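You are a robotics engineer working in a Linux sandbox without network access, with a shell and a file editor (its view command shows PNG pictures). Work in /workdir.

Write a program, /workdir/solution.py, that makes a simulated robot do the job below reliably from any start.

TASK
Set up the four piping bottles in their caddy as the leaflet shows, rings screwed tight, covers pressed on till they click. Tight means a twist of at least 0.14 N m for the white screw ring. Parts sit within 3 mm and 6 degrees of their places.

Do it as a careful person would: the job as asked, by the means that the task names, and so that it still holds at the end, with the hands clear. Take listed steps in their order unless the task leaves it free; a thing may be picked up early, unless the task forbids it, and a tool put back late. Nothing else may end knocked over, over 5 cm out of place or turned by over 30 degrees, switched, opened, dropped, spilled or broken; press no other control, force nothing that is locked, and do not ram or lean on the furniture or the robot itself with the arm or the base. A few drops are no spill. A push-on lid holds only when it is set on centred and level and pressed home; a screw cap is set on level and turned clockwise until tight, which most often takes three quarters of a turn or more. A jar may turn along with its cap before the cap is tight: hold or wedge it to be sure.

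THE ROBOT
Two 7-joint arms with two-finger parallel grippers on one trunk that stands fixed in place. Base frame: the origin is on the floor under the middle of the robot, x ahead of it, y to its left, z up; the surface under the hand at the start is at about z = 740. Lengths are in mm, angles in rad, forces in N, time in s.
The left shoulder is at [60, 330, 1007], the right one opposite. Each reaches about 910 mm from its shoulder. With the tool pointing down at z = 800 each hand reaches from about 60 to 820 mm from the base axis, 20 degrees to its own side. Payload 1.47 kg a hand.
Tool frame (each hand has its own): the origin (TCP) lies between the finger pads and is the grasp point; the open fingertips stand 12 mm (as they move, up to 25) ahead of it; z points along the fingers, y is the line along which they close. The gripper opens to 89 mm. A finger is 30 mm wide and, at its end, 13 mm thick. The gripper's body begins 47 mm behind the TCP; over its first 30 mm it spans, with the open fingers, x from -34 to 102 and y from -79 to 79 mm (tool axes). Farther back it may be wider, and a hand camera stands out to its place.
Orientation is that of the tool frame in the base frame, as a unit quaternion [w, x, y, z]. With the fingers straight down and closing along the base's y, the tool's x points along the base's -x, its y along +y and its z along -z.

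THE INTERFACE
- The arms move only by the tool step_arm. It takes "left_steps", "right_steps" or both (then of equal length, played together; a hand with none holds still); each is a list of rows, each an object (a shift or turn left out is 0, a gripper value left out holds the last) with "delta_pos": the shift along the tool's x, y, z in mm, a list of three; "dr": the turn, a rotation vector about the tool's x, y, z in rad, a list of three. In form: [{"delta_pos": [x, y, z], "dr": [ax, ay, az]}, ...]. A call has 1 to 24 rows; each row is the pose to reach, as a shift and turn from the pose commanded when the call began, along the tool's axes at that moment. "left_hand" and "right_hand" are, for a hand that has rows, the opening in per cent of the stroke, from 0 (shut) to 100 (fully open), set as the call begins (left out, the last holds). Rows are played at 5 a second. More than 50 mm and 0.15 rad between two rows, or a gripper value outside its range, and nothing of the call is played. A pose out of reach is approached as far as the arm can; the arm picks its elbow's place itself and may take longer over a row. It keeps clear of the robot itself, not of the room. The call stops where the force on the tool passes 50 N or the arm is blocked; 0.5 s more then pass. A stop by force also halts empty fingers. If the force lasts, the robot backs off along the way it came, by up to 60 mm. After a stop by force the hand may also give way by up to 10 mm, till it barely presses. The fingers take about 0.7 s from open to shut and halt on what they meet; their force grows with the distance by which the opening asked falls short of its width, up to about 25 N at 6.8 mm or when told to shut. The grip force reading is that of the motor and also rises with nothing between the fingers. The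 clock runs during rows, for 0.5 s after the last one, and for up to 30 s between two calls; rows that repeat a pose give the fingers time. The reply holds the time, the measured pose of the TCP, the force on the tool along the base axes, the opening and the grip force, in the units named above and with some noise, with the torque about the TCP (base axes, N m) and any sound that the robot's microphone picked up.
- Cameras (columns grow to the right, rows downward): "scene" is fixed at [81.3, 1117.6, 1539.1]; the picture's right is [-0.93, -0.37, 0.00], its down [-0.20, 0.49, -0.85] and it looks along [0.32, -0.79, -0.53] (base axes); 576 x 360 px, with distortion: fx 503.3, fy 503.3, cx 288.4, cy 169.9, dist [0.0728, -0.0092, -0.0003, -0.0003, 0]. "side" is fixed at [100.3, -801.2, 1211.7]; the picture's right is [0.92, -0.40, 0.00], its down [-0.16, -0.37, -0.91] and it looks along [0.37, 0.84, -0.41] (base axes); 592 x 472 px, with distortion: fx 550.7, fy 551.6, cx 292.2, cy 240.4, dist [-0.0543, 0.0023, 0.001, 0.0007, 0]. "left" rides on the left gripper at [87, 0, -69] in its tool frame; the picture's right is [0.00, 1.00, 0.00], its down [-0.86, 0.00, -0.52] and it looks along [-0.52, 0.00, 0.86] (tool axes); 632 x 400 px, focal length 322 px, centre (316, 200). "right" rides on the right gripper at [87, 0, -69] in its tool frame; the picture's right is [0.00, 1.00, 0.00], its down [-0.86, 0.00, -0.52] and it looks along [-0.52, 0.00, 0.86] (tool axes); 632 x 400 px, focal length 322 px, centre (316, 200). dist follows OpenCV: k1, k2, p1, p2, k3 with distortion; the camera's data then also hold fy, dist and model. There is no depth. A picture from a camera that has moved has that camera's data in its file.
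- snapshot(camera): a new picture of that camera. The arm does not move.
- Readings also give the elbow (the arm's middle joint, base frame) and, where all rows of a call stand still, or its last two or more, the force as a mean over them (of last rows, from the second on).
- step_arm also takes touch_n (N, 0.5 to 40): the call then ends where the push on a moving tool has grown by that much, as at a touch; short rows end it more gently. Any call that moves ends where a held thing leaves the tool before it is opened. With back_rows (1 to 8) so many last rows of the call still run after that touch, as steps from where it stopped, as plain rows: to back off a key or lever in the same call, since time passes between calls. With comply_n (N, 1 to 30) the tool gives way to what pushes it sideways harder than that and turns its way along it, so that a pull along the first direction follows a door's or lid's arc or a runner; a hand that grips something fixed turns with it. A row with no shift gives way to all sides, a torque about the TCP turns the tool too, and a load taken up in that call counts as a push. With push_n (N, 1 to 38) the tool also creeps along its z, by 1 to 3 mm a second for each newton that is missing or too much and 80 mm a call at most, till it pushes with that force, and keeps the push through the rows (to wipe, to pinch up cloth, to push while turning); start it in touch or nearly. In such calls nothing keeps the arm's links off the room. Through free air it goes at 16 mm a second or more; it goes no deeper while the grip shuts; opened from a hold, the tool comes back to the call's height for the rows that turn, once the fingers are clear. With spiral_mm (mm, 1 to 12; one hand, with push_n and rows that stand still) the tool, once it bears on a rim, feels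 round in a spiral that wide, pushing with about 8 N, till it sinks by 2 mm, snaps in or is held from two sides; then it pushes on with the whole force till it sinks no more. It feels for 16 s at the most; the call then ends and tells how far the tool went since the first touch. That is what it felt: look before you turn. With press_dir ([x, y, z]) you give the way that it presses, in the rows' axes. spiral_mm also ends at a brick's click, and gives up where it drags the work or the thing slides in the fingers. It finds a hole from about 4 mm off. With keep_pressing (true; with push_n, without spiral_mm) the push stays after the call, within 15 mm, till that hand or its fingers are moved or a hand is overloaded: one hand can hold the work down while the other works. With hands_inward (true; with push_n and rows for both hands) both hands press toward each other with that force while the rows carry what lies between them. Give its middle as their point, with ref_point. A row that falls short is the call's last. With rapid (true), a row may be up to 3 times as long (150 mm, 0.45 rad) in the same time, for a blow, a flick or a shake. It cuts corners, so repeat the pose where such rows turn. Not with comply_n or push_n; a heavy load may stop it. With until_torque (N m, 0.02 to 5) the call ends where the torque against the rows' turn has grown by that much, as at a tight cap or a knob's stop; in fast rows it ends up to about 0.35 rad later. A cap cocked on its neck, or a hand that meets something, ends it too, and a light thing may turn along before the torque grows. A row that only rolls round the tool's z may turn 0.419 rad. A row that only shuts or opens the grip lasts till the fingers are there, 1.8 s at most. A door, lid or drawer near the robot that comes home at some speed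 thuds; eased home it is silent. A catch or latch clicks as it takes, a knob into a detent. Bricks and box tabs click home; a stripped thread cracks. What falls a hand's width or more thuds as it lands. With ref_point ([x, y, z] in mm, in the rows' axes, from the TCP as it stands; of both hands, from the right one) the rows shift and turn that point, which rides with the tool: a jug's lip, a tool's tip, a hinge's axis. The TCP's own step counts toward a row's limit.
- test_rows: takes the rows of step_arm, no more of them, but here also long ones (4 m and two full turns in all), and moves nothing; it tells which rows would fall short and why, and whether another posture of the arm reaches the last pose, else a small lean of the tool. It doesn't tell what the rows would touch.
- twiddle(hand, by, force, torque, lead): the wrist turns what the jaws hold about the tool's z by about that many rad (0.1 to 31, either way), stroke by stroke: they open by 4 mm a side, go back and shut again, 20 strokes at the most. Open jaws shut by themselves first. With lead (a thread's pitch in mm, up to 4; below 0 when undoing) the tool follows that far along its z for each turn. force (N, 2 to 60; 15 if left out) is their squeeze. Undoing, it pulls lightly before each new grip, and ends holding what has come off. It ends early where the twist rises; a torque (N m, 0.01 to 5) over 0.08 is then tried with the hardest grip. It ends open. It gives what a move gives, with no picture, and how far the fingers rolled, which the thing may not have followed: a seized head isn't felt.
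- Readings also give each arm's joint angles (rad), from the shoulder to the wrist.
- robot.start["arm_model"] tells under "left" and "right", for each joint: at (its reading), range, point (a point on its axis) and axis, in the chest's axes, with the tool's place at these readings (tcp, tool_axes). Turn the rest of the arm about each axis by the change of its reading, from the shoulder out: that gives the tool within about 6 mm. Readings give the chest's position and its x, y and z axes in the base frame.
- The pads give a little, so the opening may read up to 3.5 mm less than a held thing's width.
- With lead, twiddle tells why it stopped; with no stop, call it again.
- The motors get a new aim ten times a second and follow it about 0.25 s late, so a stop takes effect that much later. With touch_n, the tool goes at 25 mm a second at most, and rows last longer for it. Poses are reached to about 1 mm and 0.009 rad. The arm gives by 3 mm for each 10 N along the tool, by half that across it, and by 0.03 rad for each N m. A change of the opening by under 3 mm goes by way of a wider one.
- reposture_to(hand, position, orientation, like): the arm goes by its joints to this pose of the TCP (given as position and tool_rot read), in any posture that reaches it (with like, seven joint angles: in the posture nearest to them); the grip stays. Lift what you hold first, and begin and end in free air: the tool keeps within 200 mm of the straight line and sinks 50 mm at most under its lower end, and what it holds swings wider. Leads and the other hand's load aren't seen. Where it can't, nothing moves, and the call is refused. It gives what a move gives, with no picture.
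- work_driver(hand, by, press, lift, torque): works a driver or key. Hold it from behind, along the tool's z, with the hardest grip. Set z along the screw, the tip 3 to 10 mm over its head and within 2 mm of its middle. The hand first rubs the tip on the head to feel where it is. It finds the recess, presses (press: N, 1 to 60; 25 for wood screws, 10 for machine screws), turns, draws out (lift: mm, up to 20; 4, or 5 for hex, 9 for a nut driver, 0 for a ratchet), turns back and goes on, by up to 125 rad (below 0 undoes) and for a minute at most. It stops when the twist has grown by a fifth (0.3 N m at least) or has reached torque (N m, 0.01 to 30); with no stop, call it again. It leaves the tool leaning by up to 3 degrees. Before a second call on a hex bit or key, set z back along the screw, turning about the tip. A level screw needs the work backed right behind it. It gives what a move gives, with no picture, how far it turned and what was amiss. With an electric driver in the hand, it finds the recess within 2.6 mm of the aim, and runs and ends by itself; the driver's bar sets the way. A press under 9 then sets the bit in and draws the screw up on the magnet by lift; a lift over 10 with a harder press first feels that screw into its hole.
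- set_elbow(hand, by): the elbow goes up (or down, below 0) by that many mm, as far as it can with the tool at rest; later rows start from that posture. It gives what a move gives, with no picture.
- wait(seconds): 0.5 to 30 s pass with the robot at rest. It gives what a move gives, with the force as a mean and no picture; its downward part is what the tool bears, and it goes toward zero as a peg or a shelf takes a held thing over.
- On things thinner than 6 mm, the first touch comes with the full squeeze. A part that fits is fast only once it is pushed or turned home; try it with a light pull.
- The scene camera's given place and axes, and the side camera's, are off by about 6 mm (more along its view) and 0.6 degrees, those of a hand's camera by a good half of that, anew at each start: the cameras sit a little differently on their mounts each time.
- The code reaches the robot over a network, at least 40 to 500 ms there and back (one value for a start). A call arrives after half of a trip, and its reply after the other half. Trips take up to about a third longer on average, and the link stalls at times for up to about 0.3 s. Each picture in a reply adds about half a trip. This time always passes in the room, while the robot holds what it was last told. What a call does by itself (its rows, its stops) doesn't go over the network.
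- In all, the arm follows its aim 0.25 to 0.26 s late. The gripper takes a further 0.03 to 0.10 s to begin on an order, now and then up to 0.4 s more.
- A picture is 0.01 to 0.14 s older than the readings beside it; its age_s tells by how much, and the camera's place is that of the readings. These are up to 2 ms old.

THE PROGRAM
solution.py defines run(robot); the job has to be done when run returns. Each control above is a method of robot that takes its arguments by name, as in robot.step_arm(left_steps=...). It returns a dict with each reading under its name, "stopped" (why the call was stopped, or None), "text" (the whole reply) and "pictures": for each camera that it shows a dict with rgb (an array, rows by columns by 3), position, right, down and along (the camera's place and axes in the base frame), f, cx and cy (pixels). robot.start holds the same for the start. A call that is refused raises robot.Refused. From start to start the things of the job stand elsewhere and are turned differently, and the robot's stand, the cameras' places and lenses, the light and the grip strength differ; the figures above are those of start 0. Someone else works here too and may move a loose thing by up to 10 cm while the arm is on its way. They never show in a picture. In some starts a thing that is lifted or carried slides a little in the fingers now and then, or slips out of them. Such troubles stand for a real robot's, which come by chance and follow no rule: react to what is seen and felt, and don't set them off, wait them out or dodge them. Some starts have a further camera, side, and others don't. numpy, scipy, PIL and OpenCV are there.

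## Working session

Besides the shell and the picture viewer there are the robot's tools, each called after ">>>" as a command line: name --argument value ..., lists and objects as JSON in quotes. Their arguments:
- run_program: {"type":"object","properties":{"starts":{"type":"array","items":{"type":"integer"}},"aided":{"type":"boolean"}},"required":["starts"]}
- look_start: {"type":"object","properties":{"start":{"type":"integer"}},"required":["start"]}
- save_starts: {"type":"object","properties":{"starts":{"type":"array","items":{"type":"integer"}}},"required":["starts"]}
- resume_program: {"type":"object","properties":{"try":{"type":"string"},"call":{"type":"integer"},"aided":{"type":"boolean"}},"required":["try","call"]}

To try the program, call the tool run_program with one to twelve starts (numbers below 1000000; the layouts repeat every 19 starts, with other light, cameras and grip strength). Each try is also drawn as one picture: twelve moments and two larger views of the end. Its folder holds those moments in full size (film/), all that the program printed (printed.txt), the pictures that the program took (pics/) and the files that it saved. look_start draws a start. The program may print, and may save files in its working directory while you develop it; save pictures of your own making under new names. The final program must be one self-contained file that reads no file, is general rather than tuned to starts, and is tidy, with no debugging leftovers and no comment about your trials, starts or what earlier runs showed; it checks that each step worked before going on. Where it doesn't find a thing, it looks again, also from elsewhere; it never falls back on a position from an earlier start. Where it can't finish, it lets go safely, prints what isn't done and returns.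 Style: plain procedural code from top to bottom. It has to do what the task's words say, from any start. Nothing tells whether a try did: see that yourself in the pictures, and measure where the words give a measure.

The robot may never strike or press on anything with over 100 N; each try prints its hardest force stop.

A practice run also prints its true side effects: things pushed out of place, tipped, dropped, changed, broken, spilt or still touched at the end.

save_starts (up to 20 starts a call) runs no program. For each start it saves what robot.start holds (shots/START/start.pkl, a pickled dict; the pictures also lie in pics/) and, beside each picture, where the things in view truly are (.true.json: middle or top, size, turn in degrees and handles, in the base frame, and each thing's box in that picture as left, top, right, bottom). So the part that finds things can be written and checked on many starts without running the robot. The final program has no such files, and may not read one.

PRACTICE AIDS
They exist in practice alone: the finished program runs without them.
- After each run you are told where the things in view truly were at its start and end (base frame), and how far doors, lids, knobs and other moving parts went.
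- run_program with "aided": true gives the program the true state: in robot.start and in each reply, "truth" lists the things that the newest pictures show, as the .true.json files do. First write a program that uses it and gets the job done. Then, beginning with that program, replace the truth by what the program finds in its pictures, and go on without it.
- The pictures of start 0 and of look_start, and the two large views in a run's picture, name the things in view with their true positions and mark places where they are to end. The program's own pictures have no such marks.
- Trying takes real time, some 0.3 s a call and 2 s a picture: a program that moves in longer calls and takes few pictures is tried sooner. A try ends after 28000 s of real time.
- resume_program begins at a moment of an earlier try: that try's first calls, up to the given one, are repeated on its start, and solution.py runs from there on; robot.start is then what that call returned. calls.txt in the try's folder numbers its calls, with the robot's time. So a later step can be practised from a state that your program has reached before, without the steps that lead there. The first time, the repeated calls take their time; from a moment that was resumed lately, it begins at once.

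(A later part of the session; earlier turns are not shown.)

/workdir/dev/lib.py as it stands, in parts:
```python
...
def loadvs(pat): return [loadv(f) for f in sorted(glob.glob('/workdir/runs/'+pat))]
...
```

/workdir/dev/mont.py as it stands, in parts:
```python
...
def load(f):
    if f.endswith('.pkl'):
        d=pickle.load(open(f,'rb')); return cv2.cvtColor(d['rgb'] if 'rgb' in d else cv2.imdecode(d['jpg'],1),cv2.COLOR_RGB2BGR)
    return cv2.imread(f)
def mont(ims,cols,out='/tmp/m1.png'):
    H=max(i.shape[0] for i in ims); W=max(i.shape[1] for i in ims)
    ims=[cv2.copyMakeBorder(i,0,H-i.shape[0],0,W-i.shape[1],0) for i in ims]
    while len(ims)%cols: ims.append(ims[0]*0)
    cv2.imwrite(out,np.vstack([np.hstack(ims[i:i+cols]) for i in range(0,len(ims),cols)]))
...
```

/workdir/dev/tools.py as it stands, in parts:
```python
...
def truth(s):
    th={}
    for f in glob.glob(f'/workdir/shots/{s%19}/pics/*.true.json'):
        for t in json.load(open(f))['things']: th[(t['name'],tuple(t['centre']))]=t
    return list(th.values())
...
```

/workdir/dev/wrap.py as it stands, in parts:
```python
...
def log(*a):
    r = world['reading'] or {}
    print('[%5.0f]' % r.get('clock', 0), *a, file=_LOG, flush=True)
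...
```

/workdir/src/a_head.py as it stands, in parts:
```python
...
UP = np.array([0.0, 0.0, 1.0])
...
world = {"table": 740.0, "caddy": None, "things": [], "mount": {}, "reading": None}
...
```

```bash
cd /workdir; cat dev/wrap.py dev/main_survey.py dev/lib.py dev/tools.py dev/mont.py; echo ----; cat /tmp/t8.py; echo ----; cat /tmp/t4.py; echo ----; cat /tmp/t10.py
```

```text
# ================================================================ development only
import pickle as _pk, time as _tm, traceback as _tb
np.set_printoptions(precision=1, suppress=True, linewidth=220)
_LOG = open('log.txt', 'w'); _N = [0]; _T0 = _tm.time(); _TRUTH = [None]
def log(*a):
    r = world['reading'] or {}
    print('[%5.0f]' % r.get('clock', 0), *a, file=_LOG, flush=True)
class _Spy:
    def __init__(s, robot): s.r = robot; s.n = 0
    def __getattr__(s, k):
        f = getattr(s.r, k)
        if k in ('start', 'Refused'): return f
        def call(**kw):
            r = f(**kw); s.n += 1
            if r.get('truth'): _TRUTH[0] = r['truth']
            if k == 'snapshot':
                _N[0] += 1; c = kw['camera']
                d = dict(r['pictures'][c]); d['jpg'] = cv2.imencode('.png', d.pop('rgb'))[1]; d['truth'] = r.get('truth'); d['cam'] = c; d['mount'] = dict(world['mount'])
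                d['read'] = {a: b for a, b in world['reading'].items() if a not in ('pictures', 'truth', 'arm_model')}
                _pk.dump(d, open('s%03d_%s.pkl' % (_N[0], c), 'wb'))
            elif k != 'test_rows':
                ex = [l[:70] for l in r['text'].split('\n') if l and not l.startswith(('left_', 'right_', 'chest', 'clock', 'left joints', 'right joints', 'truth'))]
                h = kw.get('hand') or ('left' if 'left_steps' in kw else 'right')
                print('#%d p%d [%5.0f] %s %s' % (s.n, _N[0], r['clock'], k, h), np.array(r[h + '_position']), 'F', r[h + '_ft_force'], 'gap', r[h + '_finger_gap'], {a: b for a, b in kw.items() if 'steps' not in a}, ex, file=_CALLS, flush=True)
            return r
        return call
_CALLS = open('moves.txt', 'w')
def run(robot):
    robot = _Spy(robot)
    world["reading"] = robot.start
    views = survey(robot)
    log('survey', len(views), _tm.time() - _T0)
    world["caddy"] = find_caddy(views, WORKSPACE, True)
    log('caddy', world['caddy'] and world['caddy']['p'], _tm.time() - _T0)
    more = calibrate(robot, views)
    log('caddy', world['caddy']['p'], np.degrees(heading(world['caddy'])), len(more), support(world['caddy'], more), {h: m * [1, 1, 1, 1e3, 1e3, 1e3] for h, m in world['mount'].items()}, _tm.time() - _T0)
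    _pk.dump((world['mount'], world['caddy']), open('cal.pk', 'wb'))
import glob,pickle,json,os,sys,time
for f in sorted(glob.glob('/workdir/src/[a-y]_*.py')): exec(compile(open(f).read(),f,'exec'))
np.set_printoptions(precision=2,suppress=True,linewidth=200)
sys.path.insert(0,'/workdir/dev')
from mont import mont
from tools import truth
def qR(q): return Rotation.from_quat([q[1],q[2],q[3],q[0]]).as_matrix()
def loadv(f):
    d=pickle.load(open(f,'rb')); h=d['cam']; r=d['read']
    if 'jpg' in d: d['rgb']=cv2.imdecode(d.pop('jpg'),1)
    v=make_view(d,h,np.array(r[h+'_position'],float),qR(r[h+'_tool_rot']),r[h+'_finger_gap']); v['rgb']=d['rgb']; v['file']=f; v['truth']=d.get('truth'); v['raw']=d
    return v
def loadvs(pat): return [loadv(f) for f in sorted(glob.glob('/workdir/runs/'+pat))]
def T(kind,x,y,z,yaw=0,**k): return dict(kind=kind,p=np.array([x,y,z],float),R=turn([0,0,np.radians(yaw)]),**k)
def overlay(v,things,sc=4,box=None,others=(),size=None):
    px=np.vstack([expected_edges(t,v,others)[1] for t in things]+[np.zeros((0,2))])
    if box is None:
        c=project(v,middle(things[0])) if len(px)==0 else (px.min(0)+px.max(0))/2
        hw=int(max(20,0 if len(px)==0 else np.ptp(px,axis=0).max()/2+10)); box=(int(c[0])-hw,int(c[1])-hw,2*hw,2*hw)
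    if size: sc=size/box[2]
    M=np.array([[sc,0,-box[0]*sc],[0,sc,-box[1]*sc]],float)
    im=cv2.warpAffine(np.ascontiguousarray(v['rgb'][...,::-1]),M,(int(box[2]*sc),int(box[3]*sc)),flags=cv2.INTER_CUBIC)
    for p in px: cv2.circle(im,tuple(np.round((p-box[:2])*sc).astype(int).tolist()),1,(255,0,0),-1)
    return im
def label(im,s,y=12): cv2.putText(im,s,(2,y),0,0.4,(0,0,255),1); return im
import numpy as np, cv2, pickle, glob, json, os
from scipy.spatial.transform import Rotation as Rot
np.set_printoptions(precision=2,suppress=True,linewidth=200)
def loadrun(d,pat='s*.pkl'):
    return [pickle.load(open(f,'rb')) for f in sorted(glob.glob(d+'/'+pat))]
def proj(v,P):
    A=np.array([v['right'],v['down'],v['along']]); q=(np.asarray(P,float)-v['position'])@A.T
    return np.stack([v['cx']+v['f']*q[...,0]/q[...,2],v['cy']+v['f']*q[...,1]/q[...,2]],-1)
def truth(s):
    th={}
    for f in glob.glob(f'/workdir/shots/{s%19}/pics/*.true.json'):
        for t in json.load(open(f))['things']: th[(t['name'],tuple(t['centre']))]=t
    return list(th.values())
def rect(v,o,a,b,ra,rb,s,grid=10):
    """picture on the plane o + a*u + b*w; u to the right, w upward"""
    U,W=np.meshgrid(np.arange(ra[0],ra[1],1/s),np.arange(rb[1],rb[0],-1/s))
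    P=np.array(o,float)+U[...,None]*np.array(a,float)+W[...,None]*np.array(b,float)
    uv=proj(v,P).astype(np.float32)-0.5
    im=cv2.remap(v['rgb'],uv[...,0],uv[...,1],cv2.INTER_CUBIC)[...,::-1].copy()
    if grid:
        ov=im.copy()
        for u in range(int(np.ceil(ra[0]/grid))*grid,int(ra[1]),grid):
            x=int(round((u-ra[0])*s)); cv2.line(ov,(x,0),(x,im.shape[0]),(255,0,0),1); cv2.putText(im,str(u),(x,10),0,0.35,(0,0,255),1); cv2.putText(ov,str(u),(x,10),0,0.35,(0,0,255),1)
        for w in range(int(np.ceil(rb[0]/grid))*grid,int(rb[1]),grid):
            y=int(round((rb[1]-w)*s)); cv2.line(ov,(0,y),(im.shape[1],y),(255,0,0),1); cv2.putText(im,str(w),(0,y),0,0.35,(0,0,255),1); cv2.putText(ov,str(w),(0,y),0,0.35,(0,0,255),1)
        im=cv2.addWeighted(im,0.7,ov,0.3,0)
    return im
import sys,pickle,cv2,numpy as np,glob,os
def load(f):
    if f.endswith('.pkl'):
        d=pickle.load(open(f,'rb')); return cv2.cvtColor(d['rgb'] if 'rgb' in d else cv2.imdecode(d['jpg'],1),cv2.COLOR_RGB2BGR)
    return cv2.imread(f)
def mont(ims,cols,out='/tmp/m1.png'):
    H=max(i.shape[0] for i in ims); W=max(i.shape[1] for i in ims)
    ims=[cv2.copyMakeBorder(i,0,H-i.shape[0],0,W-i.shape[1],0) for i in ims]
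    while len(ims)%cols: ims.append(ims[0]*0)
    cv2.imwrite(out,np.vstack([np.hstack(ims[i:i+cols]) for i in range(0,len(ims),cols)]))
if __name__=='__main__':
    cols=int(sys.argv[1]); sc=float(sys.argv[2]); crop=sys.argv[3]
    ims=[]
    for f in sys.argv[4:]:
        im=load(f)
        if crop!='-':
            x0,y0,x1,y1=map(int,crop.split(',')); im=im[y0:y1,x0:x1]
        im=cv2.resize(im,None,fx=sc,fy=sc,interpolation=cv2.INTER_CUBIC if sc>1 else cv2.INTER_AREA)
        cv2.putText(im,os.path.basename(f)[:-4],(4,14),0,0.5,(0,0,255),1); ims.append(im)
    mont(ims,cols)
----
exec(open('/tmp/t4.py').read().split('for s in map')[0])
def data(s):
    if s<29: world['mount'],cad=M[s]; return loadvs('006_start%d/s*.pkl'%s),cad
    world['mount'],cad=pickle.load(open('runs/014_start%d/cal.pk'%s,'rb')); return loadvs('014_start%d/s*.pkl'%s),cad
def redo(v,hp,fl):
    image=v['image']
    if hp: image=image-cv2.GaussianBlur(image,(0,0),hp)
    dx, dy = (cv2.Sobel(image, cv2.CV_32F, *order) / 8 for order in ((1, 0), (0, 1)))
    twice = np.dstack([(dx * dx - dy * dy).mean(2), 2 * (dx * dy).mean(2)])
    power = np.hypot(twice[..., 0], twice[..., 1])
    floor = max(fl, 8 * float(np.median(power)))
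    v['edges']=twice / (cv2.dilate(power, np.ones((5, 5) if hp else (3,3))) + floor)[..., None]; v.pop('level',None); return floor
if __name__=='__main__':
  for s in map(int,sys.argv[1:]):
    vs,cad=data(s); TR=truth(s); off=cad['p']-[t for t in TR if 'caddy' in t['name']][0]['centre']; off[2]=0
    for hp,fl in ((0,4),(0,16),(3,2),(6,4)):
        f0=np.median([redo(v,hp,fl) for v in vs])
        area=WORKSPACE; lay=layers2(vs,area); c=[]
        for k,st in enumerate(STANCES['nozzle']):
            c+=[dict(t,rank=i) for i,t in enumerate(propose('nozzle',st,741,lay,area,(20,45)[k]))]
        res=[]
        for t in c:
            use=views_of(t,vs,5)
            f=fit(t,use,[3,3,2.5,0,0,.2],(4,2.5,1.5)); res.append((support(f,use),f,use))
        res.sort(key=lambda r:-r[0]); keep=[]
        for m,f,use in res:
            if all(np.linalg.norm(middle(f)[:2]-middle(g)[:2])>15 for _,g,_ in keep): keep.append((m,f,use))
        tr=[];fa=[]
        for m,f,use in keep:
            d,n=min([(np.linalg.norm((middle(f)-off)[:2]-t['centre'][:2]),t['name']) for t in TR])
            if d<20 and 'nozzle' not in n: continue
            (tr if d<8 else fa).append('%.2f#%d'%(m,f['rank'])+('L' if f['R'][2,2]<.5 else ''))
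        print(s,hp,fl,'floor%.0f'%f0,' '.join(tr),' | ',' '.join(fa[:4]),flush=True)
----
exec(open('/workdir/dev/lib.py').read())
M=pickle.load(open('/tmp/M.pkl','rb'))
def short_only(field):
    tw=field[...,0]+1j*field[...,1]; way=1j*np.exp(0.5j*np.angle(tw))*24/CELL
    rows,cols=np.indices(tw.shape)
    same=[(cv2.remap(field,(cols+s*way.imag).astype(np.float32),(rows+s*way.real).astype(np.float32),cv2.INTER_LINEAR)*field).sum(2) for s in (-1,1)]
    return field*np.clip(1-1.3*np.minimum(*same)/(np.abs(tw)**2+1e-4),0,1)[...,None].astype(np.float32)
def layers2(views, area):
    @functools.lru_cache(None)
    def layer(lift):
        return [np.pad(field, BORDER) for field in cv2.split(short_only(edge_layer(views, area, world["table"] + lift)[0]))]
    return layer
def halo(t,use):
    out=[]
    for v in use:
        _,px,n,sh=expected_edges(t,v)
        if sh<.6: continue
        hull=cv2.convexHull(px.astype(np.float32))[:,0]; c=hull.mean(0)
        m=np.zeros(v['clear'].shape,np.uint8); cv2.fillConvexPoly(m,hull.round().astype(np.int32),1)
        sc=v['f']/np.linalg.norm(v['eye']-middle(t))
        d=cv2.distanceTransform(1-m,cv2.DIST_L2,3); k=(d>2+2*sc)&(d<2+9*sc)&(v['clear']>.5)
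        out.append(np.linalg.norm(v['edges'][k],axis=1).mean())
    return np.mean(out) if out else 1
for s in map(int,sys.argv[1:]):
    world['mount'],cad=M[s]
    vs=loadvs('006_start%d/s*.pkl'%s); t0=time.time()
    area=WORKSPACE; lay=layers2(vs,area); TR=truth(s); c=[]
    for st in STANCES['nozzle']:
        for fl in (740,744): c+=[dict(t,rank=i) for i,t in enumerate(propose('nozzle',st,fl,lay,area,25))]
    res=[]
    for t in c:
        use=views_of(t,vs,5)
        f=fit(t,use,[3,3,2,0,0,.15],(4,2.5,1.5)); res.append((support(f,use),f,use))
    res.sort(key=lambda r:-r[0]); keep=[]
    for m,f,use in res:
        if all(np.linalg.norm(middle(f)[:2]-middle(g)[:2])>15 for _,g,_ in keep): keep.append((m,f,use))
    out=[]
    for m,f,use in keep[:20]:
        d,n=min([(np.linalg.norm(middle(f)[:2]-t['centre'][:2]),t['name']) for t in TR])
        if d<20 and 'nozzle' not in n: continue
        if len(out)<8 or d<12: out.append('%.2f/h%.2f/v%.2f#%d:%s'%(m,halo(f,use),f['vote'],f['rank'],'OK%.0f'%d if d<12 else '(%d,%d)'%tuple(middle(f)[:2]))+('L' if f['R'][2,2]<.5 else ''))
    print(s,' '.join(out))
----
exec(open('/tmp/t8.py').read().split("if __name__")[0])
def grey(v):
    px=v['image'][::6,::6][v['clear'][::6,::6]>0]; px=px[(px.max(1)<245)&(px.min(1)>50)]
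    return np.exp(np.median(np.log(px)-np.log(px).mean(1,keepdims=True),0)+np.median(np.log(px).mean(1)))
def tint(t,vs,pts=None):
    out=[]
    for v in vs:
        if pts is None:
            sh=SHAPES[t['kind']]['wall']; H=height(t['kind']); e=(v['eye']-t['p'])@t['R']; a=np.arctan2(e[1],e[0])+np.linspace(-.8,.8,5)
            P=np.array([[sh[0][1]*.95*np.cos(b),sh[0][1]*.95*np.sin(b),z*H] for b in a for z in (.2,.35,.5)])
        else: P=pts
        px=project(v,point_of(t,P)); k=sample(v['clear'],px)>.5
        if k.sum()>=.6*len(P): out.append(np.log((np.median(sample(v['image'],px[k]),0)+5)/grey(v)))
    m=np.median(out,0); return np.array([m[0]-m[1],m[2]-m[1],m.mean()])
R={}
for s in range(19,38):
    vs,cad=data(s); TR=truth(s); off=cad['p']-[t for t in TR if 'caddy' in t['name']][0]['centre']; off[2]=0
    for t in TR:
        k=[k for k in SHAPES if t['name'].endswith(k)]
        if k and t['tilt']<5:
            th=T(k[0],*(np.array(t['centre'][:2])+off[:2]),t['foot_top_z'][0],t['yaw']); R.setdefault(t['name'],[]).append(tint(th,views_of(th,vs,4)))
    lay=layers(vs,WORKSPACE)
    K=np.array([t['centre'][:2]+off[:2] for t in TR])
    g=[t for t in propose('cover',STANCES['cover'][0],741,lay,WORKSPACE,20) if np.linalg.norm(K-middle(t)[:2],axis=1).min()>15]; g=[fit(t,views_of(t,vs,5),[3,3,2.5,0,0,0]) for t in g]; g=max(g,key=lambda t:support(t,views_of(t,vs,5)))
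    R.setdefault('green cover',[]).append(tint(g,views_of(g,vs,4))); print(s%19,middle(g).round(),round(support(g,views_of(g,vs,5)),2),round(float(g['vote']),2),end='; ')
    for i,x in enumerate(POCKET_X): R.setdefault('strip%d'%i,[]).append(tint(cad,views_of(cad,vs,10),np.array([[x+d,STRIP_Y,42] for d in np.linspace(-20,20,9)])))
print()
for k,v in sorted(R.items()): v=np.array(v); print('%-20s'%k,np.median(v,0),v.min(0),v.max(0))
```

View /workdir/start0/pics/000_side.png

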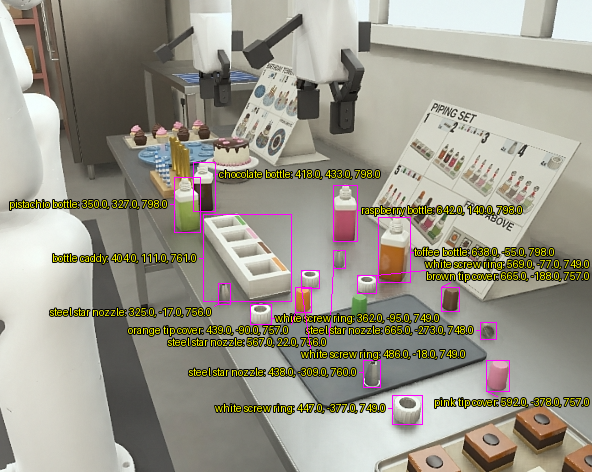

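```bash
cd /workdir; ls runs shots shots/0 shots/0/pics; python3 - <<'E'
import sys; sys.path.insert(0,'dev')
from tools import *
for s in (0,6,12):
    print(s)
    for t in truth(s): print('  ',t['name'],t['centre'],t.get('size'),t.get('yaw'),t.get('tilt'))
E
```

```text
runs:
002_start0
003_start0
004_start0
005_start0
006_start19
006_start20
006_start21
006_start22
006_start23
006_start24
006_start25
006_start26
006_start27
006_start28
007_start0
008_start0
009_start0
010_start0
011_start0
012_start0
013_start0
014_start29
014_start30
014_start31
014_start32
014_start33
014_start34
014_start35
014_start36
014_start37

shots:
0
1
10
11
12
13
14
15
16
17
18
2
3
4
5
6
7
8
9

shots/0:
pics
start.pkl

shots/0/pics:
000_left.json
000_left.png
000_left.true.json
000_right.json
000_right.png
000_right.true.json
000_scene.json
000_scene.png
000_scene.true.json
000_side.json
000_side.png
000_side.true.json
0
   bottle caddy [404.0, 111.0, 761.0] [304.0, 76.0, 42.0] 89.0 0
   toffee bottle [638.0, -55.0, 798.0] [44.0, 44.0, 116.0] -138.0 0
   steel star nozzle [665.0, -273.0, 748.0] [22.0, 22.0, 32.0] -171.0 103
   chocolate bottle [418.0, 433.0, 798.0] [44.0, 44.0, 116.0] -113.0 0
   steel star nozzle [438.0, -309.0, 760.0] [22.0, 22.0, 32.0] 25.0 0
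   raspberry bottle [642.0, 140.0, 798.0] [44.0, 44.0, 116.0] 156.0 0
   steel star nozzle [325.0, -17.0, 756.0] [22.0, 22.0, 32.0] 9.0 0
   pistachio bottle [350.0, 327.0, 798.0] [44.0, 44.0, 116.0] 94.0 0
   steel star nozzle [567.0, 22.0, 756.0] [22.0, 22.0, 32.0] 61.0 0
   white screw ring [362.0, -95.0, 749.0] [34.0, 34.0, 18.0] 80.0 0
   orange tip cover [439.0, -90.0, 757.0] [25.0, 25.0, 33.0] -10.0 0
   white screw ring [486.0, -18.0, 749.0] [34.0, 34.0, 18.0] -172.0 0
   brown tip cover [665.0, -188.0, 757.0] [25.0, 25.0, 33.0] -26.0 0
   white screw ring [447.0, -377.0, 749.0] [34.0, 34.0, 18.0] -179.0 0
   pink tip cover [592.0, -378.0, 757.0] [25.0, 25.0, 33.0] -92.0 0
   white screw ring [569.0, -77.0, 749.0] [34.0, 34.0, 18.0] -115.0 0
6
   bottle caddy [364.0, 64.0, 761.0] [304.0, 76.0, 42.0] 121.0 0
   toffee bottle [420.0, -141.0, 798.0] [44.0, 44.0, 116.0] -133.0 0
   steel star nozzle [619.0, -448.0, 756.0] [22.0, 22.0, 32.0] -63.0 0
   chocolate bottle [546.0, -4.0, 798.0] [44.0, 44.0, 116.0] 59.0 0
   steel star nozzle [371.0, -602.0, 753.0] [22.0, 22.0, 32.0] 49.0 106
   raspberry bottle [520.0, -176.0, 798.0] [44.0, 44.0, 116.0] -40.0 0
   steel star nozzle [565.0, -106.0, 756.0] [22.0, 22.0, 32.0] -162.0 0
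   pistachio bottle [521.0, 145.0, 798.0] [44.0, 44.0, 116.0] -111.0 0
   steel star nozzle [425.0, -202.0, 756.0] [22.0, 22.0, 32.0] 80.0 0
   white screw ring [341.0, -409.0, 753.0] [34.0, 34.0, 18.0] -105.0 0
   orange tip cover [614.0, -321.0, 757.0] [25.0, 25.0, 33.0] 18.0 0
   white screw ring [262.0, -143.0, 749.0] [34.0, 34.0, 18.0] -9.0 0
   brown tip cover [622.0, -167.0, 757.0] [25.0, 25.0, 33.0] 131.0 0
   white screw ring [279.0, -334.0, 749.0] [34.0, 34.0, 18.0] 56.0 0
   pink tip cover [318.0, -507.0, 757.0] [25.0, 25.0, 33.0] 37.0 0
   white screw ring [298.0, -224.0, 749.0] [34.0, 34.0, 18.0] 50.0 0
12
   bottle caddy [400.0, 75.0, 761.0] [304.0, 76.0, 42.0] -90.0 0
   toffee bottle [657.0, 283.0, 798.0] [44.0, 44.0, 116.0] 68.0 0
   steel star nozzle [661.0, 109.0, 756.0] [22.0, 22.0, 32.0] 58.0 0
   chocolate bottle [504.0, 312.0, 798.0] [44.0, 44.0, 116.0] -51.0 0
   steel star nozzle [764.0, -242.0, 756.0] [22.0, 22.0, 32.0] -66.0 0
   raspberry bottle [537.0, 136.0, 798.0] [44.0, 44.0, 116.0] 64.0 0
   steel star nozzle [532.0, -99.0, 748.0] [22.0, 22.0, 32.0] 6.0 103
   pistachio bottle [569.0, 218.0, 798.0] [44.0, 44.0, 116.0] -158.0 0
   steel star nozzle [473.0, 92.0, 756.0] [22.0, 22.0, 32.0] -18.0 0
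   white screw ring [379.0, -278.0, 753.0] [34.0, 34.0, 18.0] 22.0 0
   orange tip cover [585.0, -76.0, 757.0] [25.0, 25.0, 33.0] -127.0 0
   white screw ring [504.0, 1.0, 749.0] [34.0, 34.0, 18.0] -12.0 0
   brown tip cover [430.0, -171.0, 761.0] [25.0, 25.0, 33.0] 30.0 0
   white screw ring [325.0, 1.0, 749.0] [34.0, 34.0, 18.0] 42.0 0
   pink tip cover [475.0, -379.0, 757.0] [25.0, 25.0, 33.0] -120.0 0
   white screw ring [479.0, -68.0, 749.0] [34.0, 34.0, 18.0] 21.0 0
```

```bash
cd /workdir; cat > /tmp/t13.py <<'E'
exec(open('/workdir/dev/lib.py').read())
M=pickle.load(open('/tmp/M.pkl','rb'))
def data(s):
    if s<29: world['mount'],cad=M[s]; return loadvs('006_start%d/s*.pkl'%s),cad
    world['mount'],cad=pickle.load(open('runs/014_start%d/cal.pk'%s,'rb')); return loadvs('014_start%d/s*.pkl'%s),cad
def texture(view):
    small=cv2.resize(np.log(view['image'].mean(2)+20),None,fx=.5,fy=.5,interpolation=cv2.INTER_AREA)
    fine=small-cv2.GaussianBlur(small,(0,0),2.0)
    return fine/np.sqrt(cv2.blur(fine*fine,(7,7))+0.012**2)*(cv2.erode(view['clear'],np.ones((5,5)))[::2,::2])
def lens(view):
    return np.array([[view['f']/2,0,(view['centre'][0]-.5)/2],[0,view['f']/2,(view['centre'][1]-.5)/2],[0,0,1]])@view['axes'].T
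def relief_of(view,others,tex,th=0.6,mg=0.15):
    back=np.linalg.inv(lens(view)); own=tex[id(view)]
    H=view['eye'][2]-world['table']
    drops=1/np.linspace(1/(H+8),1/(0.5*H),80)
    scores=[]
    for drop in drops:
        each=[]
        for o in others:
            hom=lens(o)@(np.eye(3)-np.outer(view['eye']-o['eye'],UP)/drop)@back
            w=cv2.warpPerspective(tex[id(o)],hom,own.shape[::-1],flags=cv2.INTER_LINEAR|cv2.WARP_INVERSE_MAP)
            each.append(np.maximum(cv2.blur(own*w,(9,9))[::2,::2],0)**2)
        scores.append(sum(each))
    scores=np.array(scores); best=scores.argmax(0); top=scores.max(0)
    rival=np.where(np.abs(np.arange(len(drops))[:,None,None]-best)>4,scores,0).max(0)
    r,c=np.nonzero((top>th)&(rival<0.7*top))
    rays=np.column_stack([2*c,2*r,np.ones(len(r))])@back.T
    return view['eye']-rays*(drops[best[r,c]]/rays[:,2])[:,None]
def relief(vs,n=5):
    tex={id(v):texture(v) for v in vs}
    clouds=[relief_of(v,sorted(vs,key=lambda o:np.linalg.norm(o['eye']-v['eye']))[1:n+1],tex) for v in vs]
    pts=np.vstack(clouds); votes=sum(np.isfinite(spatial.cKDTree(c).query(pts,distance_upper_bound=4)[0])*1 for c in clouds if len(c))
    return pts,votes
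def draw(pts,s,sc=0.9):
    im=np.full((int(900*sc),int(1400*sc),3),255,np.uint8)
    pts=pts[np.argsort(pts[:,2])]
    col=cv2.applyColorMap((np.sqrt(np.clip((pts[:,2]-740)/160,0,1))*255).astype(np.uint8)[:,None],cv2.COLORMAP_JET)[:,0]
    for p,c in zip(pts,col): cv2.circle(im,(int((650-p[1])*sc),int((1020-p[0])*sc)),1,c.tolist(),-1)
    for t in truth(s): cv2.circle(im,(int((650-t['centre'][1])*sc),int((1020-t['centre'][0])*sc)),int(t['size'][1]/2*sc),(0,0,0),1)
    return im
if __name__=='__main__':
    ims=[]
    for s in map(int,sys.argv[1:]):
        vs,cad=data(s); vs=vs[:24]; t0=time.time(); pts,votes=relief(vs); print(time.time()-t0,len(pts),(votes>1).sum(),(votes>2).sum())
        ims+=[draw(pts[votes>1],s,.7),draw(pts[votes>2],s,.7)]
    mont(ims,2)
E
python3 /tmp/t13.py 31 36
```

```text
11.718616724014282 37260 32905 25987
11.674408435821533 36317 33036 28082
```

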